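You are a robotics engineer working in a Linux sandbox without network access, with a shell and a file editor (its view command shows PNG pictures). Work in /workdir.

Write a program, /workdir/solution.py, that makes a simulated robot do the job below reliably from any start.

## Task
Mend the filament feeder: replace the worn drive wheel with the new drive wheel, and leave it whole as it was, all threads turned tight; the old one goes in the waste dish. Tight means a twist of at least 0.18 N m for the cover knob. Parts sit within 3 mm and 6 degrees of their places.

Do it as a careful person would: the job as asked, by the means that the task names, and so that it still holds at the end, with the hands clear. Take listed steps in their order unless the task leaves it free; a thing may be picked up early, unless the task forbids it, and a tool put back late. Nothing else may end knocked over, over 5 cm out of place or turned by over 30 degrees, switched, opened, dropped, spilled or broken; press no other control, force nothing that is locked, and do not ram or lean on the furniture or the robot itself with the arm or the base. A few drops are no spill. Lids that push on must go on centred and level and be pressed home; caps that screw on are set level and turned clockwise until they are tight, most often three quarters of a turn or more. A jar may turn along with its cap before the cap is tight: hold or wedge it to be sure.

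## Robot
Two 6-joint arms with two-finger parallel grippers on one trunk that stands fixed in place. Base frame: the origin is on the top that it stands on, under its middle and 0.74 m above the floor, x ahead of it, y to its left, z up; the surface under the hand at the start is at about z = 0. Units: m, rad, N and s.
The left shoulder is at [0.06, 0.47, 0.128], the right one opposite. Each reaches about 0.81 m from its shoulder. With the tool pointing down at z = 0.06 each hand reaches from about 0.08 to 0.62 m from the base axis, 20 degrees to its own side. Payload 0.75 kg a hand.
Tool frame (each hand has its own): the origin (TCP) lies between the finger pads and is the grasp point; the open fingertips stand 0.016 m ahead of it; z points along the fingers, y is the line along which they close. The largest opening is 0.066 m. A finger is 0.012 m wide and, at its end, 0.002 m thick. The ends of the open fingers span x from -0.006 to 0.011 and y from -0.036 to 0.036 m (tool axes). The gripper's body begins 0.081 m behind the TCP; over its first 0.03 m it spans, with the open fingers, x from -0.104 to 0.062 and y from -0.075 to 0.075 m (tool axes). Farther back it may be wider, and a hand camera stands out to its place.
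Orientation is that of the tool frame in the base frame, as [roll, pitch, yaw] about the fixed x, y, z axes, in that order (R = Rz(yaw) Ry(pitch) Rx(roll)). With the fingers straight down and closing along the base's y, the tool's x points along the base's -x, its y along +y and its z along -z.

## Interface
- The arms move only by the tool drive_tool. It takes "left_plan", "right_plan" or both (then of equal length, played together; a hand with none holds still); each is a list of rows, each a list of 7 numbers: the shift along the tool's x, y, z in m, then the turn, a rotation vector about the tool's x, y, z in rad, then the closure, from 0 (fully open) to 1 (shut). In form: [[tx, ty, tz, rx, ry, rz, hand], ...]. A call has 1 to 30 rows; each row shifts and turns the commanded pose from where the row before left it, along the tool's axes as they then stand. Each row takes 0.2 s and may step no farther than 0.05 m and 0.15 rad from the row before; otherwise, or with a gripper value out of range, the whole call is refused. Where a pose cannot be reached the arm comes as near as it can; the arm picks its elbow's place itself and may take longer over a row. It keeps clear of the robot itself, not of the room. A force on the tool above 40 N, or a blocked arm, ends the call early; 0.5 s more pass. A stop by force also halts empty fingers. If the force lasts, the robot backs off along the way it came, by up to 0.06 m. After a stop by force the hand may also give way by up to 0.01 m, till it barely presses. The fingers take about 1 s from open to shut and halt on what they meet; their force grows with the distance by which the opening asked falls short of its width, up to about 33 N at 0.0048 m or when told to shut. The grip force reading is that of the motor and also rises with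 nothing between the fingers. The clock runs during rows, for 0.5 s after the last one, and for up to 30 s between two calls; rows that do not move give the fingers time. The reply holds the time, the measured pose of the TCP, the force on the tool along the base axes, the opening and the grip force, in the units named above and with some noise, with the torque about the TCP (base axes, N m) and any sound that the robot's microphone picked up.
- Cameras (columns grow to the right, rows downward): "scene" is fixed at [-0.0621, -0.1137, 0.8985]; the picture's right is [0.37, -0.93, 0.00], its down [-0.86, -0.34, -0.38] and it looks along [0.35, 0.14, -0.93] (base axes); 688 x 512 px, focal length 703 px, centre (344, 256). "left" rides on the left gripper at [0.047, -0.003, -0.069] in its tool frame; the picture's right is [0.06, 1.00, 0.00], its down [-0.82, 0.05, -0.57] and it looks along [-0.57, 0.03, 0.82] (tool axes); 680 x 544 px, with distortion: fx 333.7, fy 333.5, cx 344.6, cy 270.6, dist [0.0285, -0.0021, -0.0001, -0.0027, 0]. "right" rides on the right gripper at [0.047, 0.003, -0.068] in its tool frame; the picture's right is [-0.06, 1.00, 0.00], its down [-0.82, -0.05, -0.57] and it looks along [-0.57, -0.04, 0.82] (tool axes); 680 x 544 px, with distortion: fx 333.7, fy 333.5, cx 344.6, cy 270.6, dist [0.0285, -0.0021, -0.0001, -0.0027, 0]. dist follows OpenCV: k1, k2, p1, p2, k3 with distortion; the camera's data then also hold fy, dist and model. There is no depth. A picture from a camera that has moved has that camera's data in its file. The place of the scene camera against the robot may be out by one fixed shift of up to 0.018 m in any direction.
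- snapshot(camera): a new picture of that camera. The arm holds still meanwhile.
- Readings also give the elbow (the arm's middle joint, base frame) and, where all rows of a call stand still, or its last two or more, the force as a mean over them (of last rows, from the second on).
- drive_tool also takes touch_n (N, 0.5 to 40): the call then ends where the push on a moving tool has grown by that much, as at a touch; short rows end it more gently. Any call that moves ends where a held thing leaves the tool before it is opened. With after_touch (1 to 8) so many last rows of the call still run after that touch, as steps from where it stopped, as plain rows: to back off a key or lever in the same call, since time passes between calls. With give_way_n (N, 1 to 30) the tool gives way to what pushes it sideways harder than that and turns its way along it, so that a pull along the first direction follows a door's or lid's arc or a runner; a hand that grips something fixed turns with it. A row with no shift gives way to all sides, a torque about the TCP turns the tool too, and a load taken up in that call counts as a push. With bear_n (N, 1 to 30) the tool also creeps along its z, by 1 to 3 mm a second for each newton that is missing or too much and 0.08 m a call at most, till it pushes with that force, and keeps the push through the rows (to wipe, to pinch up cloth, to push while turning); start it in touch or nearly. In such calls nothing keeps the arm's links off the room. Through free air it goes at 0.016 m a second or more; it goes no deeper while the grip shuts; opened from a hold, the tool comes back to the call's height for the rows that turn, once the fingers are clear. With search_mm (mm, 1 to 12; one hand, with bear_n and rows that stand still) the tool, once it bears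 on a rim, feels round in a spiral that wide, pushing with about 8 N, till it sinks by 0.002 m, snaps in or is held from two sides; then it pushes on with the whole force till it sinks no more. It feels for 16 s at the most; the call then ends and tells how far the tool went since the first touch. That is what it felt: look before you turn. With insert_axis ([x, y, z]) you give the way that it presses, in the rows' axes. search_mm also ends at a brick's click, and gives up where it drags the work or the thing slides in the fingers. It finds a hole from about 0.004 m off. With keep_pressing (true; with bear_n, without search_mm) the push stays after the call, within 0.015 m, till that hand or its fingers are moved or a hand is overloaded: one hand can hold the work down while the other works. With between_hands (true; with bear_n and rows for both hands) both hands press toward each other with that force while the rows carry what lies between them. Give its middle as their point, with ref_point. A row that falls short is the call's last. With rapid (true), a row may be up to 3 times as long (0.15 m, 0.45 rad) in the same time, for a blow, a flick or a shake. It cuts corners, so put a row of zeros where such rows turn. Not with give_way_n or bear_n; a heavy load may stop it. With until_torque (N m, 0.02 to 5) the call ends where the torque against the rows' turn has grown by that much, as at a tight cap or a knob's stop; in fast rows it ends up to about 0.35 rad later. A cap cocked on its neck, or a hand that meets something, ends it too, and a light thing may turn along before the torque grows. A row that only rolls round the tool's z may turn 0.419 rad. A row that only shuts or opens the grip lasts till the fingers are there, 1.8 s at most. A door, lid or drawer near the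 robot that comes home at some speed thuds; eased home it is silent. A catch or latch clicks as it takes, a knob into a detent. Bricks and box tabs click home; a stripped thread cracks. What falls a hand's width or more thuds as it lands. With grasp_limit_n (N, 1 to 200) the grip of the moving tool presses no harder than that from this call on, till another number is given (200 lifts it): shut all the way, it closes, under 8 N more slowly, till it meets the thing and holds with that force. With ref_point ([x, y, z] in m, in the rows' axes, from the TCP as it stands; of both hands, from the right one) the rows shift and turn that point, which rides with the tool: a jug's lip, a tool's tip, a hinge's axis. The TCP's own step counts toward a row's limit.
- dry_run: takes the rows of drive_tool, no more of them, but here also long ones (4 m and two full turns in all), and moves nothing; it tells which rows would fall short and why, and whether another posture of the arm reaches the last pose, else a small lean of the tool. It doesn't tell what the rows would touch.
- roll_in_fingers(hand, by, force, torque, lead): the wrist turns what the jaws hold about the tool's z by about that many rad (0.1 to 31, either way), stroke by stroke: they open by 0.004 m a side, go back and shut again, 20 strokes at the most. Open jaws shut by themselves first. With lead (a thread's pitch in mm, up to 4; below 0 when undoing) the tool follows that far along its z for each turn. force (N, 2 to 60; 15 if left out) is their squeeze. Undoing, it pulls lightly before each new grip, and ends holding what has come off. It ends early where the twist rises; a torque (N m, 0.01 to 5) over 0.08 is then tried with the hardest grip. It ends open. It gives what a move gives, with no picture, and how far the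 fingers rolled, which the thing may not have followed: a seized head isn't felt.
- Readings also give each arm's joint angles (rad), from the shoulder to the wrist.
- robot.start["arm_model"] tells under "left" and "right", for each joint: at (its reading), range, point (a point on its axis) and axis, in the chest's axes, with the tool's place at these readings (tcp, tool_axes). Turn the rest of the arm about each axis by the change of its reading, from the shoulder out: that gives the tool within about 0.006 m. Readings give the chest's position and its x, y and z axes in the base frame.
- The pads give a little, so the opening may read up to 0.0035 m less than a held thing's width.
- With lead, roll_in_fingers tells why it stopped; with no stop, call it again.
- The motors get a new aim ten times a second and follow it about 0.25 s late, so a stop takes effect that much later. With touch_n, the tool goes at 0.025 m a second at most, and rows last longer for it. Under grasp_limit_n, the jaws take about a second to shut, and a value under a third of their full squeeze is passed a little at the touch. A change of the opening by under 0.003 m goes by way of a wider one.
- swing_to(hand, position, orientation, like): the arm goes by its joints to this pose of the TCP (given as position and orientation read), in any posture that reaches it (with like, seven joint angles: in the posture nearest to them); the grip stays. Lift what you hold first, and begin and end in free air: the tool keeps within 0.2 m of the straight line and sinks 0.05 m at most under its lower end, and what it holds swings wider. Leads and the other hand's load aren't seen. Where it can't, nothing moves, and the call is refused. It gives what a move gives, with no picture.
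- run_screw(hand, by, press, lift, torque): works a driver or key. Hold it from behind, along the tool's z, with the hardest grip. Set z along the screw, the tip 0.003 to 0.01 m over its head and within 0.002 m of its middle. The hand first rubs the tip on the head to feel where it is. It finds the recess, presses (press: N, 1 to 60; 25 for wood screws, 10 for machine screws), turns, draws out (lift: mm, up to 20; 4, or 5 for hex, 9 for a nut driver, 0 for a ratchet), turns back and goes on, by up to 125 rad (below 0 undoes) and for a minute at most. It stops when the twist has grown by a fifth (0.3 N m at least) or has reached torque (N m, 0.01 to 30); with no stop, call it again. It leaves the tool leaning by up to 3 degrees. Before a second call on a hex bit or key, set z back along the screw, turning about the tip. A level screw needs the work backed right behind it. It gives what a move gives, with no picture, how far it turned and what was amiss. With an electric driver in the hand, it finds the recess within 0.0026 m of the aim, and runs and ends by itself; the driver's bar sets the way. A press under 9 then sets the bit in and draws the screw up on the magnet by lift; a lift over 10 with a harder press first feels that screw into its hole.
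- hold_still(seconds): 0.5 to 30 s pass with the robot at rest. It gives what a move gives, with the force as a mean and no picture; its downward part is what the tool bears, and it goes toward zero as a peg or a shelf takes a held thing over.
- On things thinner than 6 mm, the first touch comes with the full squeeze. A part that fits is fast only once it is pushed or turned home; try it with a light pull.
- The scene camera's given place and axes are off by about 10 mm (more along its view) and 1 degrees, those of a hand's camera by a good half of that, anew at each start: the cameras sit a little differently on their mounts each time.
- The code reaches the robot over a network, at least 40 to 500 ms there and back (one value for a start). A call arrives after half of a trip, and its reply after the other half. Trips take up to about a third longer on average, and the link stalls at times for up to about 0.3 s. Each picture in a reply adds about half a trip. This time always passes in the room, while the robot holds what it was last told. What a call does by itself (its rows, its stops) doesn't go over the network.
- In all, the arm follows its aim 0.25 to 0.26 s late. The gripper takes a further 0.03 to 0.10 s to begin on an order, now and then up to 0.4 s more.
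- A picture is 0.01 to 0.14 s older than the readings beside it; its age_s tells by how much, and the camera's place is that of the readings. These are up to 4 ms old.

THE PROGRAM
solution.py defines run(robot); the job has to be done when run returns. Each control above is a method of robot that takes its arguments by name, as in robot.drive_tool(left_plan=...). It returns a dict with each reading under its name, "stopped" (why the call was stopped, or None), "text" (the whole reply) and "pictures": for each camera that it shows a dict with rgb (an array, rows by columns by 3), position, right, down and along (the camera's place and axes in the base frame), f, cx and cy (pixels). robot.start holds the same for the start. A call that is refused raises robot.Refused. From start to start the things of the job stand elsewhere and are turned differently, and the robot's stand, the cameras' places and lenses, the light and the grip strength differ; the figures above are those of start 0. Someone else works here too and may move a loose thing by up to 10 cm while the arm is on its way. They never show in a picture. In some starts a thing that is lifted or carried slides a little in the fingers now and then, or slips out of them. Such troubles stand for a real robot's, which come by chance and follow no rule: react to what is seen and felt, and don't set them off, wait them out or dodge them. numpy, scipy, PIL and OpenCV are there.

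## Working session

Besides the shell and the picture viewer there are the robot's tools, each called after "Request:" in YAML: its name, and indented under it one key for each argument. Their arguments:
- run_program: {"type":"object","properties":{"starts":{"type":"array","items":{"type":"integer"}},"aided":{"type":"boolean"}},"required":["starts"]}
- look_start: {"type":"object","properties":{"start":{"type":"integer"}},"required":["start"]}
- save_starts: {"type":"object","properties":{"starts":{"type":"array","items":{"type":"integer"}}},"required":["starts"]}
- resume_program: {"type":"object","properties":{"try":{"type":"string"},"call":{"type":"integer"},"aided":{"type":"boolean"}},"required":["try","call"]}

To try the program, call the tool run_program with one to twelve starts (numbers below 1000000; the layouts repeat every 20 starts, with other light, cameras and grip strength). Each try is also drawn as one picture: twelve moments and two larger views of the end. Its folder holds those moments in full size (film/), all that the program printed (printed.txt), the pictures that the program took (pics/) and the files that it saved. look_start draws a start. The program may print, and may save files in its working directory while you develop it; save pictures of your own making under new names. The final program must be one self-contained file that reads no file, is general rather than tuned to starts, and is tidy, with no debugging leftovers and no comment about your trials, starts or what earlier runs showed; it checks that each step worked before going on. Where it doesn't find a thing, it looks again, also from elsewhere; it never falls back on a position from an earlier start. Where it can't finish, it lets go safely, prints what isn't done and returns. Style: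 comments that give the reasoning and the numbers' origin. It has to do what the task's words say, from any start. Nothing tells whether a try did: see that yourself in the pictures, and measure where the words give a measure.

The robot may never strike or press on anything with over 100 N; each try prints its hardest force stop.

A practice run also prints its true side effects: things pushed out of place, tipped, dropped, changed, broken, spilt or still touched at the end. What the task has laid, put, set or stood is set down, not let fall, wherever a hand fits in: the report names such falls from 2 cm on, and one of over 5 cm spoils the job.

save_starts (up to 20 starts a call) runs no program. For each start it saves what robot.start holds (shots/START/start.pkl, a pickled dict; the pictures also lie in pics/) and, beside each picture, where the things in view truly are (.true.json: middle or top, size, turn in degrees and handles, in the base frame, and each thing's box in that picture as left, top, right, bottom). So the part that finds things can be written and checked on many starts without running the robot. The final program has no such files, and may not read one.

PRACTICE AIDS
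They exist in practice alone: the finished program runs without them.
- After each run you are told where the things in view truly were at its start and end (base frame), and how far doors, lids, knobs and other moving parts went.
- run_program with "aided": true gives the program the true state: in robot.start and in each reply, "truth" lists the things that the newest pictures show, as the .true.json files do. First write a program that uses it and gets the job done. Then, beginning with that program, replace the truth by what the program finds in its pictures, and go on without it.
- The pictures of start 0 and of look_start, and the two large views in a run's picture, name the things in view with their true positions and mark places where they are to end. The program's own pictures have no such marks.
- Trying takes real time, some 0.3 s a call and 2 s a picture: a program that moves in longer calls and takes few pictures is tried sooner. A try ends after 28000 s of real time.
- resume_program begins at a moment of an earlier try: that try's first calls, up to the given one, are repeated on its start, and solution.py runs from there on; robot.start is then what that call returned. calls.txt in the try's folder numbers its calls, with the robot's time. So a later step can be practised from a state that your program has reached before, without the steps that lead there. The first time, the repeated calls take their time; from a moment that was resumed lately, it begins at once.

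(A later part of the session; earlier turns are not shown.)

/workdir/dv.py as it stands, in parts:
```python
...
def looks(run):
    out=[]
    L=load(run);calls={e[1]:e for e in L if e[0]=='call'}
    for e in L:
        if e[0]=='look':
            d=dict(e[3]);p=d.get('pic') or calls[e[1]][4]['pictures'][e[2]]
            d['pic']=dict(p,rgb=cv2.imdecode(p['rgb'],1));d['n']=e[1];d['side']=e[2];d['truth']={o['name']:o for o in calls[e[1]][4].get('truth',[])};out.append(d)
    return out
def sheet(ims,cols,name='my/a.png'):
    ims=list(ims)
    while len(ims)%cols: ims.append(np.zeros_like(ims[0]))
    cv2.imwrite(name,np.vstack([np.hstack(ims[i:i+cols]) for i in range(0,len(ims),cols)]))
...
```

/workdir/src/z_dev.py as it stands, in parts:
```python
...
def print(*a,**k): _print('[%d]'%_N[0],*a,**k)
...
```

```bash
cd /workdir && cat src/d_job.py src/z_dev.py
```

```text
# ------------------------------------------------------------------ the job

TRAVEL = 0.15       # height of the TCP at which hand and load clear the feeder
REACH = 0.55        # level distance from the shoulder up to which a hand works well pointing down
WRIST = 2.85        # the roll joint ends at 3.05 rad
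ALL_ROUND = np.radians(np.arange(0, 360, 12))
FEEDER, TABLE, HAND, WASTE = "on the feeder", "on the table", "in the hand", "in the waste dish"


def hand_boxes(opening):
    """Boxes round the fingers, the camera and the gripper's body: low and high corners in the tool's frame."""
    half = opening / 2
    return np.array([((-0.007, -half - 0.004, 0.008), (0.011, half + 0.004, TIP)),
                     ((-0.008, -half - 0.011, -0.012), (0.017, half + 0.011, 0.008)),
                     ((-0.016, -half - 0.026, -0.081), (0.030, half + 0.026, -0.012)),
                     ((0.025, -0.025, -0.13), (0.085, 0.025, -0.052)),
                     ((-0.115, -0.075, -0.3), (0.07, 0.075, -0.081))])


class Job:
    def __init__(self, robot):
        self.robot = robot
        self.arms = [Arm(robot, side) for side in ("left", "right")]
        self.arm = None         # the arm at work; the other one is parked
        self.held = None        # the part in its fingers
        self.in_hand = None     # that part's pose in the tool's frame
        self.scene_shift = np.zeros(3)

        wheel = dict(seat=(0, 0, 60.3), free=77, holes=[(0, 0)], pinch=(0, 0, 4), width=17.5,
                     turns=[0], headings=[90, -90])
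        self.worn = Part("worn wheel", wheel_shape(), (18, 18, 15), [ANY], FEEDER, **wheel)
        self.new = Part("new wheel", wheel_shape(), (18, 18, 15), [YELLOW, ANY], TABLE, **wheel)
        self.cover = Part("cover", cover_shape(), (80, 52, 8), [TEAL], FEEDER, seat=(0, 0, 78), free=99.5,
                          holes=[STUD, PIN, (-PIN[0], PIN[1])], pinch=(0, -0.9, 1.5), width=51.6,
                          turns=[-4, 0, 4, 176, 180, 184], headings=[0, 180])
        self.knob = Part("knob", knob_shape(), (27, 27, 13), [YELLOW], FEEDER, seat=(*STUD, 86), free=99.5,
                         holes=[(0, 0)], pinch=(0, 0, 3.5), width=25.4,
                         turns=range(0, 36, 6), headings=range(0, 360, 12))
        self.parts = [self.worn, self.new, self.cover, self.knob]
        self.feeder = Thing("feeder", None, (108, 88, 100))
        self.waste = Thing("waste dish", dish_shape(22), (120, 100, 22), [RED])
        self.spares = Thing("spares dish", dish_shape(13), (120, 100, 13), [GREEN])
        self.pole = Thing("pole", pole_shape(), (120, 120, 500))
        self.pole.pose = np.eye(4)
        self.bare_feeder = feeder_shape()
        self.put(self.new, TABLE)

    def put(self, part, place):
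        """Note where a part is now, and what the feeder then looks like."""
        part.place, self.held = place, part if place == HAND else None
        self.feeder.shape = list(self.bare_feeder)
        if FEEDER in (self.worn.place, self.new.place):
            self.feeder.shape += wheel_shape(60.3)
        if self.cover.place == FEEDER:
            self.feeder.shape += cover_shape(78)
        if self.knob.place == FEEDER:
            self.feeder.shape.append(cylinder(*STUD, (86, 105), 14.5, drawn=False))

    def lying(self, but=None):
        """The things known to stand on the table."""
        things = [self.pole, self.feeder, self.waste, self.spares]
        things += [part for part in self.parts if part.place in (TABLE, WASTE)]
        return [thing for thing in things if thing.pose is not None and thing is not but]

    # ---- keeping clear

    def clearance(self, poses, things, opening=OPENING):
        """The least distance between the hand, at any of these poses, and these things."""
        points = np.vstack([apply(thing.pose, piece.edges[::5, :3]) for thing in things for piece in thing.shape])
        low, high = hand_boxes(opening).transpose(1, 0, 2)[:, :, None]
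        local = [apply(inv(T), points) for T in poses]
        return min(np.maximum(low - P, P - high).max(2).min() for P in local)

    def best_heading(self, headings, poses, things, opening=OPENING):
        """The heading at which the hand's poses(heading) have room, with the wrist near its middle."""
        def merit(heading):
            wrist = max(abs(self.arm.wrist_at(T)) for T in poses(heading))
            return min(self.clearance(poses(heading), things, opening), 0.03) - 0.002 * wrist - (wrist > WRIST)

        return max(headings, key=merit)

    def travel(self, goal):
        """Rise to the travel height and go over to a pose's place, round the pole."""
        arm = self.arm
        if arm.pose[2, 3] < TRAVEL - 0.01:
            arm.move(shift(z=TRAVEL - arm.pose[2, 3]) @ arm.pose)
        route = [shift(z=max(0, TRAVEL - goal[2, 3])) @ goal]
        if self.clearance(arm.between(arm.pose, route[0]), [self.pole]) < 0.02:
            hub = (0.23, np.sign(arm.shoulder[1]) * 0.1, TRAVEL)
            headings = [np.clip(arm.wrist_at(T), -2.5, 2.5) + arm.bearing(hub) - arm.bearing(T[:3, 3])
                        for T in (arm.pose, goal)]
            route = [hanging(hub, arm.bearing(hub) - np.clip(wrist, -WRIST, WRIST)) for wrist in headings] + route
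        for T in route:
            arm.move(T, 0.035)

    def hover(self, place):
        def at(heading):
            return [hanging((*place[:2], TRAVEL), heading)]

        self.travel(at(self.best_heading(ALL_ROUND, at, [self.pole]))[0])

    def use(self, arm):
        """Let this arm work; the other waits at its own side, out of the way and out of the scene picture."""
        if self.arm not in (arm, None):
            side = np.sign(self.arm.shoulder[1])
            self.travel(hanging((0.3, side * 0.47, 0.16), -side * 0.8))
        self.arm = arm

    def arm_for(self, *places):
        """The arm that reaches all these places best, or None."""
        arm = min(self.arms, key=lambda arm: max(arm.span(place) for place in places))
        return arm if max(arm.span(place) for place in places) < REACH else None

    def nearest_arm(self, place):
        return min(self.arms, key=lambda arm: arm.span(place))

    # ---- looking

    def overview(self):
        """A scene picture, with the dishes' places brought up to date from it."""
        view = View(self.robot.snapshot(camera="scene")["pictures"]["scene"])
        view.pose = shift(*self.scene_shift) @ view.pose
        for dish in (self.waste, self.spares):
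            dish.pose = next(filter(self.at_hand, dish.candidates(view, view.pose)), dish.pose)
        return view

    def at_hand(self, pose):
        return pose[0, 3] > -0.05 and abs(pose[1, 3]) < 0.45 and self.nearest_arm(pose[:3, 3]).span(pose[:3, 3]) < 0.7

    def survey(self):
        for arm in self.arms:
            self.use(arm)
            self.use(None)
            ok = arm.find_mount(arm.look())
            print("mount", ok, arm.gap(arm.stated_mount, arm.mount))
        self.table = view = self.overview()
        for cover in filter(self.at_hand, self.cover.candidates(view, view.pose, 0.078)):
            for knob in self.knob.candidates(view, view.pose, 0.086):
                x, y = apply(inv(cover), knob[:3, 3])[:2]
                if abs(x) < 0.01 and 0.01 < abs(y) < 0.03:
                    self.feeder.pose = cover @ standing((0, 0, 0), np.pi * (y > 0))
        if self.feeder.pose is None:
            raise Trouble("the feeder was not found")
        self.new.pose = next(self.loose_candidates(self.new, view, view.pose), None)
        seen = self.feeder.pose[:3, 3]
        self.visit_feeder()
        self.scene_shift = self.feeder.pose[:3, 3] - seen
        for thing in (self.waste, self.spares, self.new, self.table):
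            if thing.pose is not None:
                thing.pose = shift(*self.scene_shift) @ thing.pose
        print("scene shift", self.scene_shift)

    def loose_candidates(self, part, view, camera):
        """Places where a part may lie, leaving out what is known to be something else."""
        others = [other.pose[:3, 3] for other in self.parts if other is not part and other in self.lying()]
        view.block_out(apply(inv(camera) @ self.feeder.pose, corners_of(self.feeder.shape)))
        for pose in filter(self.at_hand, part.candidates(view, camera)):
            if all(norm(pose[:2, 3] - other[:2]) > 0.02 for other in others):
                yield pose

    def look(self):
        """A hand picture with the fingers and their load masked; the load is measured on the way."""
        arm, part = self.arm, self.held
        view, tool = arm.look(), inv(arm.mount)
        if part:
            T, share = match(view, tool @ self.in_hand, part.shape, 0.004, [0], [0.005] * 3 + [0.1] * 3)
            print(f"  in hand {part.name} {share:.2f}", arm.gap(self.in_hand, arm.mount @ T) * [1e3, 1e3, 1e3, 57, 57, 57])
            if share > 0.6:
                self.in_hand = arm.mount @ T
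            view.block_out(apply(tool @ self.in_hand, corners_of(part.shape)))
        for side in (-1, 1):
            view.block_out(apply(tool, finger_corners(arm.width, side)))
        return view

    def sight(self, thing, view, span=0.004, turns=(0,)):
        """Measure a standing thing that is within `span` of its last place; tell whether it is there."""
        arm = self.arm
        T, share = match(view, inv(arm.camera) @ thing.pose, thing.shape, span, turns, [0.02] * 3 + [0.1] * 3)
        seen = arm.camera @ T
        print(f"  sight {thing.name} {share:.2f}", arm.gap(thing.pose, seen) * [1e3, 1e3, 1e3, 57, 57, 57])
        # The readings lean by up to 6 degrees and are up to 15 mm out in height.
        if share < 0.62 or seen[2, 2] < np.cos(0.15) or abs(seen[2, 3]) > 0.02:
            return False
        seen = arm.level_by(T)
        thing.pose = standing(seen[:3, 3], yaw_of(seen))
        return True

    def check_feeder(self, view=None):
        view = view or self.look()
        if not (self.sight(self.feeder, view) or self.sight(self.feeder, view, 0.025, np.radians(range(-12, 13, 4)))):
            raise Trouble("the feeder is not where it was")

    def visit_feeder(self):
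        self.use(self.nearest_arm(self.feeder.pose[:3, 3]))
        self.hover(self.feeder.pose[:3, 3])
        if not self.sight(self.feeder, self.look(), 0.055, np.radians(range(-8, 9, 4))):
            raise Trouble("the feeder is not where it was")

    def seek(self, part, arm):
        self.use(arm)
        self.hover(part.pose[:3, 3])
        view = self.look()
        for dish in (self.waste, self.spares):
            dish.pose = next(dish.candidates(view, arm.camera), dish.pose)
        for part.pose in [*self.loose_candidates(part, view, arm.camera)][:3] + [part.pose]:
            if self.sight(part, view, 0.008, part.turns):
                return
        raise Trouble(f"the {part.name} is not where it was")

    # ---- taking

    def seat_of(self, part, rise=0.0):
        return self.feeder.pose @ shift(*part.seat) @ shift(z=rise)

    def close_on(self, part, heading, measure):
        """Come down round a part, measuring it afresh at each height, and shut the fingers on it."""
        arm = self.arm

        def grasp(height):
            return hanging(apply(part.pose, part.grasp + [0, 0, height]), yaw_of(part.pose) + heading)

        self.travel(grasp(0))
        arm.grip(min(OPENING, part.width + 0.013))
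        for height in (0.04, 0.018, 0.006):
            arm.move(grasp(height))
            measure()
        arm.move(grasp(0))
        print("  grasp miss", arm.gap(grasp(0), arm.pose) * [1e3, 1e3, 1e3, 57, 57, 57])
        self.look()
        self.take_hold(part)

    def take_hold(self, part):
        arm = self.arm
        if abs(arm.grip(0) - part.width) > 0.003:
            raise Trouble(f"the fingers missed the {part.name}")
        print("  width", arm.width)
        self.in_hand = inv(arm.pose) @ part.pose
        self.in_hand[1, 3] -= apply(self.in_hand, part.grasp)[1]     # the fingers centre it
        self.put(part, HAND)

    def pull_off(self, part):
        arm = self.arm
        top = arm.pose
        for rise in (0.004, 0.010, part.free - part.seat[2] + 0.008):
            arm.move(shift(z=rise) @ top, 0.004)
            print("  pulled", arm.gap(top, arm.pose) * 1000, arm.width, arm.reply[arm.side + "_force"])
            self.check_feeder()

    def take_off(self, part):
        def measure():
            self.check_feeder()
            part.pose = self.seat_of(part)

        part.pose = self.seat_of(part)
        heading = self.heading_at_feeder(part)
        self.close_on(part, heading, measure)
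        self.pull_off(part)

    def heading_at_feeder(self, part):
        place, yaw = self.seat_of(part)[:3, 3] + part.grasp, yaw_of(self.feeder.pose)
        return self.best_heading(part.headings, lambda heading: [hanging(place, yaw + heading)], [self.pole])

    def pick_up(self, part, arm):
        def measure():
            if not self.sight(part, self.look(), 0.006):
                raise Trouble(f"the {part.name} is not where it was")

        self.seek(part, arm)
        headings = {self.cover: part.headings, self.knob: np.radians(range(18, 360, 36))}.get(part, ALL_ROUND)
        if part is self.cover:
            headings = [self.heading_at_feeder(part)]
        place, yaw = apply(part.pose, part.grasp), yaw_of(part.pose)
        heading = self.best_heading(headings, lambda heading: [hanging(place, yaw + heading)],
                                    self.lying(but=part), part.width + 0.013)
        self.close_on(part, heading, measure)

    # ---- putting

    def holding(self, place, heading):
        """The tool's pose that has the held part upright with its foot at this place."""
        return standing(place, heading - heading_of(inv(self.in_hand))) @ inv(self.in_hand)

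    def free_spot(self, part, arms):
        """Bare table that these arms reach, with room for the part and for the hand."""
        spots = np.array([(x, y, 0) for x in np.arange(0.1, 0.4, 0.01) for y in np.arange(-0.34, 0.35, 0.01)])
        radius = norm(part.size[:2]) / 2
        spans = np.array([norm(spots[:, :2] - arm.shoulder[:2], axis=1) for arm in arms])
        room = np.min([thing.gap_to(spots) - radius for thing in self.lying(but=part)]
                      + [norm(spots - tall.pose[:3, 3], axis=1) - 0.11 for tall in (self.feeder, self.pole)], axis=0)
        # The scene picture shows the table's edge, and whatever else may lie about.
        _, saturation, brightness = tints(self.table)
        bare = (saturation < 0.2) & (brightness > 0.5) & (self.table.clear > 0)
        rim = spots[:, None] + ring(0, 0, 0, radius + 0.02, 16)
        share = bare[self.table.index(self.table.pixel(apply(inv(self.table.pose), rim)))].mean(1)
        merit = (np.minimum(room, 0.035) + 0.1 * share - (spans.max(0) > REACH - 0.005)
                 - 0.03 * np.abs(spans - 0.36).max(0) - 0.03 * norm(spots - self.feeder.pose[:3, 3], axis=1))
        print("  spot", spots[merit.argmax()], "room", room[merit.argmax()], "bare", share[merit.argmax()])
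        return spots[merit.argmax()]

    def set_down(self, part, spot, place):
        arm = self.arm
        heading = self.best_heading(ALL_ROUND, lambda heading: [self.holding(spot, heading)],
                                    self.lying(), part.width + 0.013)
        self.travel(self.holding(spot, heading))
        arm.move(self.holding(spot + [0, 0, 0.04], heading))
        self.look()
        arm.move(self.holding(spot + [0, 0, 0.012], heading), 0.01)
        touched = arm.lower(0.03)
        print("  set down", touched, (arm.pose @ self.in_hand)[:3, 3])
        self.let_go(part, place)
        arm.move(shift(z=0.04) @ arm.pose)
        self.look()

    def let_go(self, part, place):
        arm = self.arm
        arm.ease()
        foot = arm.pose @ self.in_hand
        part.pose = standing((*foot[:2, 3], 0), yaw_of(foot))
        arm.grip(min(OPENING, part.width + 0.013))
        self.put(part, place)

    def put_aside(self, part, arms):
        self.overview()
        self.set_down(part, self.free_spot(part, arms), TABLE)

    def discard(self, part):
        self.overview()
        self.hover(self.waste.pose[:3, 3])
        self.waste.pose = next(self.waste.candidates(self.look(), self.arm.camera), self.waste.pose)
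        self.set_down(part, self.waste.pose[:3, 3] + [0, 0, 0.004], WASTE)

    def slip_on(self, part, heading):
        """Bring the held part's holes over their pegs, and lower it on them."""
        arm, top = self.arm, part.free - part.seat[2]

        def over(gap):
            return self.holding(self.seat_of(part, top + gap)[:3, 3], yaw_of(self.feeder.pose) + heading)

        def offset():
            """How far the holes are from their pegs, and the part above its seat."""
            T = inv(self.seat_of(part)) @ arm.pose @ self.in_hand
            return norm((apply(T, part.holes) - part.holes)[:, :2], axis=1).max(), T[2, 3]

        if part is self.cover:
            heading = heading_of(inv(self.in_hand))
        self.travel(over(0.03))
        for gap in (0.03, 0.016, 0.009, 0.005, 0.003, 0.002, 0.002, 0.002, 0.002):
            arm.move(over(gap), 0.012)
            self.check_feeder()
            print("  offset", gap, np.array(offset()) * 1000 - [0, top * 1000])
            if gap <= 0.003 and offset()[0] < 0.0004:
                break
        touched = arm.lower(offset()[1] + 0.008)
        print("  lowered", touched, np.array(offset()) * 1000)
        self.check_feeder()
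        print("  seen", np.array(offset()) * 1000)
        return offset()[1]

    def press(self, force):
        arm = self.arm
        before = arm.pose
        arm.drive([[0.0] * 6 + [arm.closure]] * 10, bear_n=force)
        print("  pressed", arm.gap(before, arm.pose) * 1000, arm.reply[arm.side + "_force"])

    def fit(self, part):
        arm = self.arm
        for attempt in range(3):
            left = self.slip_on(part, self.heading_at_feeder(part))
            if left < part.free - part.seat[2] - 0.004:
                break
        self.press(10)
        self.check_feeder()
        self.let_go(part, FEEDER)
        self.check_feeder()
        arm.move(shift(z=0.03) @ arm.pose, 0.01)
        self.check_feeder()

    # ---- the knob

    def stroke_range(self):
        """The heading, against the feeder, from which half a turn anticlockwise has most room."""
        place, yaw = self.seat_of(self.knob)[:3, 3] + self.knob.grasp, yaw_of(self.feeder.pose)
        return self.best_heading(ALL_ROUND, lambda first: [hanging(place, yaw + first + angle)
                                                           for angle in np.linspace(0, np.pi, 9)], [self.pole])

    def measure_knob(self):
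        """Measure the feeder, and return how far the knob stands above the cover."""
        arm, knob, view = self.arm, self.knob, self.look()
        self.check_feeder(view)
        guess = inv(arm.camera) @ self.seat_of(knob, self.rise)
        T, share = match(view, guess, knob.shape, 0.004, knob.turns, [0.001, 0.001, 0.01, 0.01, 0.01, 0.3])
        T = inv(self.seat_of(knob)) @ arm.camera @ T
        print(f"  knob {share:.2f}", T[:3, 3] * 1000, np.degrees(yaw_of(T)) % 36)
        if share > 0.6:
            self.rise = T[2, 3]
        knob.pose = self.seat_of(knob, self.rise) @ standing((0, 0, 0), yaw_of(T))

    def centre_on_knob(self, heading):
        self.measure_knob()
        goal = hanging(self.knob.pose[:3, 3] + self.knob.grasp, yaw_of(self.feeder.pose) + heading)
        self.arm.settle(goal, 0.0006, 4)
        print("  centred", self.arm.gap(goal, self.arm.pose) * [1e3, 1e3, 1e3, 57, 57, 57])

    def unscrew(self):
        arm, knob = self.arm, self.knob
        self.rise = 0.0
        first = self.stroke_range()
        self.travel(hanging(self.seat_of(knob)[:3, 3], yaw_of(self.feeder.pose) + first))
        arm.grip(0.038)
        for height in (0.03, 0.012, 0.005):
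            arm.move(hanging(self.seat_of(knob, height)[:3, 3] + knob.grasp, yaw_of(self.feeder.pose) + first))
            self.measure_knob()
        for stroke in range(16):
            self.centre_on_knob(first)
            before = arm.pose
            arm.grip(0)
            middle = arm.pose
            arm.roll(-np.pi)
            print("stroke", stroke, arm.width, arm.gap(before, middle)[:3] * 1000, arm.gap(before, arm.pose)[:3] * 1000,
                  arm.reply[arm.side + "_torque"])
            arm.grip(0.038)
            arm.roll(np.pi)
        self.centre_on_knob(first)
        self.take_hold(knob)
        self.pull_off(knob)

    def screw(self):
        arm, knob = self.arm, self.knob
        first = self.stroke_range() + np.pi
        for attempt in range(3):
            self.rise = self.slip_on(knob, first)
            if self.rise < 0.0095:
                break
        for stroke in range(20):
            before = arm.pose
            done = arm.roll(np.pi, until_torque=0.15)
            print("stroke", stroke, done, arm.width, arm.gap(before, arm.pose) * [1e3, 1e3, 1e3, 57, 57, 57],
                  arm.reply[arm.side + "_torque"])
            if not done:
                break
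            arm.ease()
            arm.grip(0.038)
            self.put(knob, FEEDER)
            arm.roll(-np.pi)
            self.centre_on_knob(first)
            arm.grip(0)
        arm.grip(0.038)
        self.measure_knob()

    def mend(self):
        feeder = self.feeder
        self.survey()
        main = self.arm
        self.unscrew()
        self.put_aside(self.knob, [main])
        self.take_off(self.cover)
        self.put_aside(self.cover, [main])
        arm = self.arm_for(feeder.pose[:3, 3], self.waste.pose[:3, 3])
        self.use(arm or main)
        self.take_off(self.worn)
        if not arm:
            self.put_aside(self.worn, self.arms)
            self.pick_up(self.worn, self.nearest_arm(self.waste.pose[:3, 3]))
        self.discard(self.worn)
        arm = self.arm_for(feeder.pose[:3, 3], self.new.pose[:3, 3])
        if not arm:
            self.pick_up(self.new, self.nearest_arm(self.new.pose[:3, 3]))
            self.put_aside(self.new, self.arms)
        self.pick_up(self.new, arm or main)
        self.fit(self.new)
        self.pick_up(self.cover, main)
        self.fit(self.cover)
        self.pick_up(self.knob, main)
        self.screw()
        self.use(None)


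def run(robot):
    Job(robot).mend()


import pickle as _pk, os as _os, time as _time
_run=run
def _pack(out):
    o=dict(out)
    if o.get('pictures'): o['pictures']={k:dict(p,rgb=cv2.imencode('.png',p['rgb'])[1]) for k,p in o['pictures'].items()}
    return o
def _unpack(out):
    o=dict(out)
    if o.get('pictures'): o['pictures']={k:dict(p,rgb=cv2.imdecode(p['rgb'],1)) for k,p in o['pictures'].items()}
    return o
class _Spy:
    def __init__(s,r):
        s.r=r;s.Refused=r.Refused;s.n=0;s.old={}
        s.start=r.start
        if REPLAY:
            old=_pk.load(open('/workdir/runs/%s/log.pkl'%REPLAY[0],'rb'))
            s.old={e[1]:e for e in old if e[0]=='call' and e[1]<=REPLAY[1]}
            s.start=_unpack([e for e in old if e[0]=='start'][0][1])
        _LOG.append(('start',_pack(s.start)))
    def __getattr__(s,k):
        def f(**kw):
            s.n+=1;_N[0]=s.n
            if s.n in s.old:
                e=s.old[s.n];assert e[2]==k,('replay differs',s.n,e[2],k);_LOG.append(e);out=_unpack(e[4])
            else:
                out=getattr(s.r,k)(**kw);_LOG.append(('call',s.n,k,kw,_pack(out)))
            for ln in out.get('text','').split('\n'):
                if ln and not ln.startswith(('left_','right_','time_s','chest','left joints','right joints')) and k!='snapshot': print('   >',ln[:200])
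            return out
        return f
_LOG=[];_N=[0]
_look=Arm.look
def _l(self):
    v=_look(self)
    _LOG.append(('look',_N[0],self.side,dict(pose=self.pose,mount=self.mount,reading=self.reading,width=self.width)))
    return v
Arm.look=_l
_print=print
def print(*a,**k): _print('[%d]'%_N[0],*a,**k)
def run(robot):
    np.set_printoptions(precision=4, suppress=True, linewidth=160)
    try: _run(_Spy(robot))
    finally: _pk.dump(_LOG,open('log.pkl','wb'))
```

```bash
cd /workdir && ls; ls runs; cat dv.py; cat tv.py; cat tm.py | head -150
```

```text
__pycache__
an1.py
an2.py
an3.py
an4.py
an5.py
an6.py
an7.py
build.sh
cal.py
cal2.py
cal3.py
cal4.py
dv.py
fing.py
kin.py
lib0.py
mock.py
my
old
pics
plot.py
runs
s1.py
s2.py
s3.py
shots
solution.py
src
start0
t1.py
t2.py
t3.py
t4.py
t5.py
t6.py
t7.py
t8.py
t9.py
tm.py
tv.py
vis.py
002_start0
003_start0
003_start1
004_start0
004_start1
005_start19
005_start6
006_start2
006_start4
006_start5
007_start2
008_start1
009_start1
010_start0
011_start0
012_start1
012_start2
import pickle,cv2,numpy as np,sys,glob
np.set_printoptions(precision=4, suppress=True, linewidth=170)
def load(run): return pickle.load(open(f'runs/{run}/log.pkl','rb'))
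def looks(run):
    out=[]
    L=load(run);calls={e[1]:e for e in L if e[0]=='call'}
    for e in L:
        if e[0]=='look':
            d=dict(e[3]);p=d.get('pic') or calls[e[1]][4]['pictures'][e[2]]
            d['pic']=dict(p,rgb=cv2.imdecode(p['rgb'],1));d['n']=e[1];d['side']=e[2];d['truth']={o['name']:o for o in calls[e[1]][4].get('truth',[])};out.append(d)
    return out
def sheet(ims,cols,name='my/a.png'):
    ims=list(ims)
    while len(ims)%cols: ims.append(np.zeros_like(ims[0]))
    cv2.imwrite(name,np.vstack([np.hstack(ims[i:i+cols]) for i in range(0,len(ims),cols)]))
def show(run,ns=None,box=(140,0,540,400),k=1.0,cols=4):
    ims=[]
    for d in looks(run):
        if (ns is None or d['n'] in ns) and d['side']!='scene':
            im=d['pic']['rgb'][box[1]:box[3],box[0]:box[2],::-1];im=cv2.resize(im,None,fx=k,fy=k,interpolation=cv2.INTER_CUBIC if k>1 else cv2.INTER_AREA)
            cv2.putText(im,str(d['n']),(4,18),0,.6,(0,0,255),2);ims.append(im)
    sheet(ims,cols)
from dv import *
import time
for f in('a_base','b_arm','c_things','d_job'):exec(open(f'src/{f}.py').read())
def draw(v,T,shape,k=1.2,box=(0,0,680,544),im=None):
    im=v.img.clip(0,255).astype(np.uint8)[...,::-1].copy();im[v.clear==0,0]=120
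    im=cv2.resize(im[box[1]:box[3],box[0]:box[2]],None,fx=k,fy=k,interpolation=cv2.INTER_CUBIC)
    E=seen_edges(shape,T);found,across,strength=seek_edges(v,T,E,2);P=v.pixel(apply(T,E[:,:3]))
    ok=(strength>5)&(np.abs(((P-found)*across).sum(1))<1)
    for p,o in zip(P,ok):
        cv2.circle(im,tuple(np.round(((p-box[:2]+.5)*k-.5)*16).astype(int)),14,(0,200,0) if o else (0,0,255),-1,cv2.LINE_AA,4)
    return im
def view(d,mask=True):
    v=View(d['pic'])
    if mask:
        for s in(-1,1):v.block_out(apply(inv(d['mount']),finger_corners(d['width'],s)))
    return v
def true_pose(run,n,name):
    o=None
    for e in load(run):
        if e[0]=='call' and e[1]<=n:
            for t in e[4].get('truth',[]):
                if t['name']==name:o=t
    return standing((*o['centre'][:2],o['foot_top_z'][0]),np.radians(o['yaw']))
B=feeder_shape();SH=dict(o=B,w=B+wheel_shape(60.3),wc=B+wheel_shape(60.3)+cover_shape(78));SH['wck']=SH['wc']+[cylinder(*STUD,(86,105),14.5,drawn=False)]
U=[1e3,1e3,1e3,57.3,57.3,57.3]
import sys,mock,numpy as np,traceback
np.set_printoptions(precision=4,suppress=True,linewidth=160)
for st in map(int,[a for a in sys.argv[1:] if a.isdigit()]):
    ns={} if '-v' in sys.argv else {'print':lambda *a,**k:None}
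    exec(compile(''.join(open('src/'+f).read() for f in('a_base.py','b_arm.py','c_things.py','d_job.py')),'solution.py','exec'),ns)
    m=mock.Mock(st,ns)
    for a in sys.argv[1:]:
        if '=' in a:exec(a,dict(ns,E=m.events))
    try:ns['run'](m)
    except Exception:traceback.print_exc()
    F=np.linalg.inv(m.W['feeder']);J=ns['Job'](m)
    print(st,'calls',m.n,'time %.0f'%m.t,'turns %.1f'%m.turns,{k:((F@m.W[k])[:3,3]*1000).round().tolist() for k in('new','cover','knob')},'worn',((np.linalg.inv(m.W['waste'])@m.W['worn'])[:3,3]*1000).round(),'pole %.3f'%J.clearance([t[2] for t in m.trace[::2]],[J.pole]),m.warn[:3],flush=True)
```

View /workdir/start0/pics/000_scene.png

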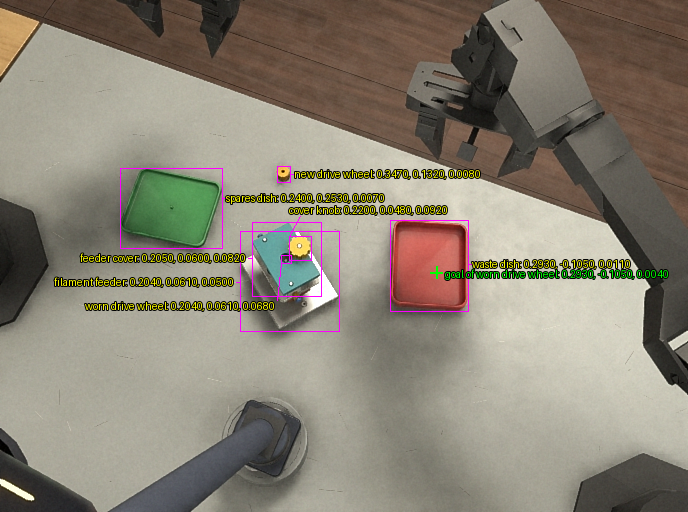

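```bash
cd /workdir; cat mock.py
```

```text
"""Toy stand-in for the robot: dead bands, limits, stub perception, grasp/contact/thread book-keeping."""
import pickle,json,glob,numpy as np
class Mock:
    class Refused(Exception): pass
    def __init__(s,start,ns):
        s.ns=ns;globals().update({k:v for k,v in ns.items() if not k.startswith('__') and k!='print'})
        s.start=pickle.load(open(f'/workdir/shots/{start}/start.pkl','rb'))
        T={o['name']:o for o in json.load(open(glob.glob(f'/workdir/shots/{start}/pics/*scene*.true.json')[0]))['things']}
        P=lambda n:standing((*T[n]['centre'][:2],T[n]['foot_top_z'][0]),np.radians(T[n]['yaw']))
        F=P('filament feeder')
        s.W=dict(feeder=F,worn=F@shift(z=.0603),new=P('new drive wheel'),cover=F@shift(z=.078),knob=F@shift(0,-.0204,.086),waste=P('waste dish'),spares=P('spares dish'))
        s.G=dict(worn=(.02,.0175,.0603),new=(.02,.0175,.0603),cover=(.0175,.0516,.078),knob=(.0195,.0254,.086))
        s.k={side:Arm(s,side) for side in('left','right')}
        s.q={k:a.q.copy() for k,a in s.k.items()};s.c={k:a.q.copy() for k,a in s.k.items()}
        s.T={k:a.reading.copy() for k,a in s.k.items()};s.w={k:.066 for k in s.k};s.t=0;s.n=0;s.trace=[]
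        s.rng=np.random.default_rng(start);s.hold={};s.turns=6.;s.cam=None;s.events={};s.warn=[]
        ns['match']=s.match;ns['patches']=s.patches;Arm.find_mount=lambda a,v:True
    def tool(s,k):return s.k[k].forward(s.q[k])[0]
    def match(s,view,T,shape,span,turns,spread):
        C=s.cam;G=C@T;kind={'feeder':len(shape)>10,'cover':len(shape)==5,'knob':len(shape)==4,'worn':len(shape)==2,'new':len(shape)==2}
        for n in kind:
            if kind[n] and norm(s.W[n][:2,3]-G[:2,3])<span*1.4+.006 and abs(s.W[n][2,3]-G[2,3])<.015 and s.W[n][2,:3]@G[2,:3]>.9:
                W=s.W[n].copy()
                if n in('worn','new'):W=W@standing((0,0,0),yaw_of(inv(W)@G))
                return inv(C)@W@twist(s.rng.normal(size=6)*[1e-4,1e-4,2e-4,2e-3,2e-3,2e-3]),.9
        return T,.3
    def patches(s,view,camera,hue,z):
        L={RED:[('waste',.121,.101)],GREEN:[('spares',.121,.101)],TEAL:[('cover',.082,.053)],YELLOW:[('knob',.028,.026),('new',.02,.018)],ANY:[('worn',.02,.018),('new',.02,.018)]}[hue]
        out=[]
        for n,a,b in L:
            p=apply(inv(s.cam),s.W[n][:3,3])
            if p[2]>0 and np.all(np.abs(view.pixel(p)-view.centre)<view.centre) and view.clear[view.index(view.pixel(p))] or n in('cover','knob') and s.cam[2,3]>.5:
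                q=apply(camera,p);out.append((standing((*q[:2]+s.rng.normal(size=2)*.001,0),yaw_of(s.W[n])+np.pi*s.rng.integers(2)),a,b))
        return out
    def reply(s,stopped=None):
        o=dict(stopped=stopped,text='',time_s=s.t)
        for k,a in s.k.items():
            T=s.tool(k);o[k+'_position']=T[:3,3].round(4).tolist();o[k+'_orientation']=Rotation.from_matrix(T[:3,:3]).as_euler('xyz').round(3).tolist()
            o[k+'_joint angles']=np.insert(s.q[k],2,0).tolist();o[k+'_gripper_width']=s.w[k];o[k+'_torque']=[0,0,0];o[k+'_force']=[0,0,0];o[k+'_grasp_force']=0
        return o
    def floor(s,n,p):
        l=apply(inv(s.W['feeder']),p)-([0,-.0204,0] if n=='knob' else 0)
        if norm(l[:2])<.002:return s.G[n][2]+(max(0,6-s.turns)*.001 if n=='knob' else 0)
        if norm(l[:2])<.012:return .077 if n in('new','worn') else .0995
        for d,z in(('waste',.004),('spares',.006)):
            if np.all(np.abs(apply(inv(s.W[d]),p)[:2])<[.06,.05]):return z
        return 0
    def drive_tool(s,left_plan=None,right_plan=None,**kw):
        s.n+=1;n=0;stop=None
        for k,rows in(('left',left_plan),('right',right_plan)):
            if rows is None: continue
            a=s.k[k];assert 1<=len(rows)<=30;n=len(rows)
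            lim=np.array(s.start['arm_model'][k]['range'])[JOINTS]
            for r in rows:
                r=np.array(r,float);assert np.linalg.norm(r[:3])<=.05 and 0<=r[6]<=1
                assert np.linalg.norm(r[3:6])<=(.419 if not r[:5].any() else .15),r
                s.T[k]=s.T[k]@twist(r[:6]);s.c[k]=a.inverse(s.T[k],s.c[k])
                if np.any(s.c[k]<lim[:,0]) or np.any(s.c[k]>lim[:,1]): s.warn.append(('joint limit',s.n,k,s.c[k].round(2)))
                band=DEAD_BAND*(1+.04*s.rng.normal(size=6))
                s.q[k]=np.clip(s.q[k],s.c[k]-band,s.c[k]+band);T=s.tool(k);want=.066*(1-r[6])
                if k in s.hold and want>s.w[k]:
                    m,H=s.hold.pop(k);f=s.floor(m,s.W[m][:3,3])
                    if s.W[m][2,3]>f+.002:s.warn.append(('fell',s.n,m,s.W[m][2,3]-f))
                    s.W[m]=standing((*s.W[m][:2,3],f),yaw_of(s.W[m]))
                if k not in s.hold:
                    s.w[k]=want
                    for m,(h,w,_) in s.G.items():
                        if want<w and norm(apply(s.W[m],(0,0,h))-T[:3,3])<.005:s.hold[k]=(m,inv(T)@s.W[m]);s.w[k]=w
                else:
                    m,H=s.hold[k];p=(T@H)[:3,3];f=s.floor(m,p)
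                    if m=='knob' and .085<f<.093 and (s.turns>0 or (p[2]<f+.001 and r[5]>.1 and not r[:5].any())):
                        s.turns=max(0,s.turns+r[5]/2/np.pi)
                        if s.turns>6:
                            s.turns=6
                            if 'until_torque' in kw and r[5]>0:stop='torque'
                        if s.turns>0 and p[2]>f+.003:s.warn.append(('feeder lifted by the knob',s.n))
                        s.W[m]=standing(apply(s.W['feeder'],(0,-.0204,s.floor(m,p))),yaw_of(T@H))
                        if r[5]:s.hold[k]=(m,inv(T)@s.W[m])
                    else:
                        if p[2]<f and s.W[m][2,3]>f-.003:s.q[k]=a.inverse(shift(z=f-p[2])@T,s.q[k])
                        s.W[m]=s.tool(k)@H
                    e=s.events.get(('slip',m))
                    if e and p[2]>.1 and f==0:
                        del s.events['slip',m];s.hold.pop(k);s.w[k]=0;s.W[m]=e(s.W[m]);stop='it left the tool'
                s.trace.append((s.n,k,s.tool(k),s.w[k]))
                if stop:s.T[k]=s.tool(k);s.c[k]=s.q[k].copy();break
            for key in list(s.events):
                if key[0]=='move' and key[1] not in [h[0] for h in s.hold.values()] and s.W[key[1]][2,3]<.01 and .1<s.tool(k)[2,3] and norm(s.tool(k)[:2,3]-s.W[key[1]][:2,3])<.03:
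                    D=s.events.pop(key)
                    for m in([key[1]]+[m for m in s.G if s.W[m][2,3]>.05 and key[1]=='feeder']):s.W[m]=shift(*D)@s.W[m]
        s.t+=.2*n+.8
        return s.reply(stop)
    def snapshot(s,camera):
        s.n+=1;s.t+=.4;p=s.start['pictures'][camera]
        s.cam=s.tool(camera)@s.k[camera].stated_mount if camera!='scene' else shift(.01,-.012)@View(p).pose
        return dict(pictures={camera:p},text='')
```

```bash
cd /workdir && cut -c1-200 runs/012_start2/printed.txt | tail -90; ls runs/012_start2 runs/012_start2/pics | head -30
```

```text
[95]   centred [ 0.0776  0.173   0.0435 -0.0535  0.0053 -0.1162]
[97] stroke 11 0.0251 [0.4 0.  0.1] [-0.1  0.   0.5] [-0.03, 0.05, -0.03]
[100]   sight feeder 0.70 [ 0.4368  0.1855 -0.1459  0.0103  0.1184  0.099 ]
[100]   knob 0.97 [-0.439   0.063   5.8196] 32.28112978877619
[104]   centred [ 0.7903  0.8771 -0.1155  0.1536 -0.2124 -0.329 ]
[106] stroke 12 0.0251 [-0.6 -1.  -0.3] [-1.7 -0.4 -0.2] [0.21, -0.12, 0.0]
[109]   sight feeder 0.72 [ 0.1145 -0.0798  0.0597 -0.0589 -0.1234  0.0387]
[109]   knob 0.98 [-0.4364 -0.0024  5.8629] 32.99322074442155
[110]   centred [ 0.1093 -0.0697 -0.2685  0.0385 -0.072   0.0311]
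[112] stroke 13 0.0251 [0.2 0.3 0. ] [-0.3  0.5  0.1] [0.21, -0.06, 0.0]
[115]   sight feeder 0.73 [ 0.5128  0.1302 -0.0541 -0.0605  0.0936  0.2257]
[115]   knob 0.96 [-0.5504  0.1043  5.9074] 32.7145309097354
[119]   centred [-0.7273 -1.0886 -2.0388 -0.3528  0.1    -0.0808]
[121] stroke 14 0.0251 [0.1 0.8 0.3] [0.4 0.9 0.8] [0.1, 0.02, -0.05]
[124]   sight feeder 0.71 [-0.1266 -0.3324  0.127   0.0803 -0.1211 -0.0167]
[124]   knob 0.96 [-0.2753 -0.3013  5.8835] 33.33840432681216
[125]   centred [ 0.0379  0.0054 -0.466  -0.2479 -0.0493 -0.3492]
[127] stroke 15 0.0251 [-0.4 -0.1  0.2] [-0.5  0.   0.3] [0.15, 0.02, -0.02]
[130]   sight feeder 0.73 [-0.3269  0.2312 -0.1742 -0.0384  0.0549  0.019 ]
[130]   knob 0.98 [-0.531  -0.268   5.8363] 32.69977161588021
[130]   centred [ 0.0539  0.1932  0.1658  0.0259 -0.0228 -0.3678]
[131]   width 0.0251
[132]   pulled [ 0.     -0.7     4.6     3.9182 -3.9766  0.9935] 0.0251 [2.0, 4.7, -3.2]
[133]   in hand knob 0.96 [-0.1048 -0.207  -0.1942 -0.1536  0.0552 -0.3075]
[133]   sight feeder 0.72 [ 0.0938 -0.036  -0.1181 -0.0218  0.0419 -0.0227]
[134]   pulled [-0.5    -2.2     7.8267 -4.0624 -0.9169  0.9936] 0.0251 [-2.6, -6.8, -4.3]
[135]   in hand knob 0.97 [-0.0316 -0.0336  0.0323  0.1474 -0.0036  0.0624]
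[135]   sight feeder 0.71 [-0.0767 -0.2143  0.503  -0.0201  0.0681 -0.0753]
[136]   pulled [ -0.8     -2.5     17.4395 -12.5759   7.4027   1.0334] 0.0251 [-2.1, -6.2, -4.7]
[137]   in hand knob 0.93 [ 0.0973  0.0413 -0.0965 -0.0919  0.1799 -0.0563]
[137]   sight feeder 0.71 [-0.5522  0.2049 -1.1283  0.0587  0.2568  0.0661]
[138]   spot [ 0.1  -0.13  0.  ] room 0.04051011949751114 bare 1.0
[142]   in hand knob 0.94 [-0.2373  0.0007  0.1444 -0.0535 -0.7101 -0.0746]
[148]   set down True [ 0.0999 -0.1296  0.0009]
[157]   sight feeder 0.80 [-0.0031  0.2759  1.1389 -0.0866  0.2    -0.0132]
[159]   sight feeder 0.76 [-0.3268  0.0105  0.2835  0.0202 -0.0026  0.0287]
[161]   sight feeder 0.74 [-0.0112  0.0647  0.1057  0.0038 -0.0248 -0.0099]
[162]   grasp miss [-0.347   0.6861  0.8325  0.088   0.1176 -0.0464]
[164]   width 0.0513
[165]   pulled [ 0.     -0.4     2.3    -1.5218 -2.5769 -1.9978] 0.0513 [1.0, -1.2, -5.5]
[166]   in hand cover 0.89 [ 0.0843 -0.1394  0.596   0.279  -0.7029 -0.1328]
[166]   sight feeder 0.73 [-0.3324  0.0146 -1.4108 -0.4199  0.4035  0.2608]
[167]   pulled [-0.3    -0.4     9.7067  1.6233  0.9589 -1.9796] 0.0513 [-2.2, -6.2, -5.0]
[168]   in hand cover 0.88 [-0.0004  0.0038 -0.0016 -0.0272  0.0311  0.0018]
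[168]   sight feeder 0.80 [-0.2366 -0.0015 -0.1329 -0.0951  0.0563  0.0686]
[169]   pulled [-0.1    -0.7    29.6374  1.2749 -3.4917 -1.9877] 0.0513 [0.7, -0.8, -5.3]
[170]   in hand cover 0.88 [ 0.0019  0.002  -0.0048 -0.025   0.0189  0.0021]
[170]   sight feeder 0.83 [ 0.943   0.0551 -0.0979  0.1329 -0.1498 -0.0978]
[171]   spot [ 0.32 -0.13  0.  ] room 0.03515729620612756 bare 1.0
[175]   in hand cover 0.95 [-0.0194 -0.016  -0.0157  0.16    0.029   0.0296]
[182]   set down True [ 0.3211 -0.1279  0.0006]
[191]   sight feeder 0.77 [-0.9756 -0.0928  1.1925  0.4333 -0.1338 -0.1784]
[193]   sight feeder 0.74 [-0.039   0.6362  0.2964  0.1886 -0.0949  0.0062]
[195]   sight feeder 0.69 [-0.0419  0.2457 -0.1787  0.0611  0.1507  0.0128]
[196]   grasp miss [-0.2437  0.4902  1.6561  0.2243  0.0037  0.0635]
[198]   width 0.0167
[199]   pulled [-0.2    -0.1     2.9     5.1267  0.4937  0.9905] 0.0167 [2.6, 4.9, -3.6]
[200]   in hand worn wheel 0.67 [-0.0011 -0.2967  0.1813  0.4237  0.8449 -0.1053]
[200]   sight feeder 0.65 [-0.0986 -0.1561 -0.4531  0.1213 -0.1425 -0.0152]
[201]   pulled [-0.6     0.      7.4538  0.9807 -0.4633 -1.0032] 0.0167 [0.1, -0.9, -5.9]
[202]   in hand worn wheel 0.74 [-0.5666 -0.0438  0.5762 -0.1724 -0.5723  0.0799]
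[202]   sight feeder 0.70 [-0.1305 -0.0878 -0.0612 -0.3378  0.1253  0.0319]
[203]   pulled [-0.1    -0.5    22.9157  2.2934 -2.3046  0.9871] 0.0167 [-1.1, -0.4, -6.7]
[204]   in hand worn wheel 0.80 [ 0.4197  0.1219 -0.405  -0.303   0.5905 -0.1648]
[204]   sight feeder 0.72 [ 0.2443 -0.7619  0.2379 -0.0931 -0.0269  0.0601]
[208]   in hand worn wheel 0.85 [-0.1346 -0.0676  0.1777  0.2088  0.2186  0.2   ]
[211]   in hand worn wheel 0.83 [ 0.1242  0.1559 -0.2959 -0.5113 -0.3687 -0.313 ]
[218]   set down True [ 0.1971 -0.2223  0.0036]
[226]   sight new wheel 1.00 [-0.7703 -3.7716 -9.9823 -9.9954  0.1689  0.7361]
[226]   sight new wheel 1.00 [  0.0748  -3.1777 -10.3856  -9.8398   0.4549  -0.9593]
Traceback (most recent call last):
  File "solution.py", line 1186, in run
    try: _run(_Spy(robot))
         ~~~~^^^^^^^^^^^^^
  File "solution.py", line 1141, in run
    Job(robot).mend()
    ~~~~~~~~~~~~~~~^^
  File "solution.py", line 1131, in mend
    self.pick_up(self.new, arm or main)
    ~~~~~~~~~~~~^^^^^^^^^^^^^^^^^^^^^^^
  File "solution.py", line 930, in pick_up
    self.seek(part, arm)
    ~~~~~~~~~^^^^^^^^^^^
  File "solution.py", line 870, in seek
    raise Trouble(f"the {part.name} is not where it was")
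<run_path>.Trouble: the new wheel is not where it was
runs/012_start2:
calls.txt
film
film.png
log.pkl
pics
printed.txt
solution.py

runs/012_start2/pics:
000_left.json
000_left.png
000_right.json
000_right.png
000_scene.json
000_scene.png
002_left.json
002_left.png
005_right.json
005_right.png
006_scene.json
006_scene.png
008_right.json
008_right.png
015_right.json
015_right.png
017_right.json
017_right.png
020_right.json
020_right.png
```

```bash
cd /workdir && python3 -c "
from dv import *
L=looks('012_start2')
ims=[]
for d in L:
    if d['n'] in (226,):
        cv2.imwrite('my/b.png',d['pic']['rgb'][...,::-1])
    if d['n'] in (197,204,208,211):
        im=d['pic']['rgb'][150:350,240:440,::-1];ims.append(cv2.resize(im,None,fx=2.5,fy=2.5,interpolation=cv2.INTER_CUBIC))
print([d['n'] for d in L][-15:])
sheet(ims,2)
"
```

```text
[168, 170, 175, 186, 191, 193, 195, 197, 200, 202, 204, 208, 211, 222, 226]
```

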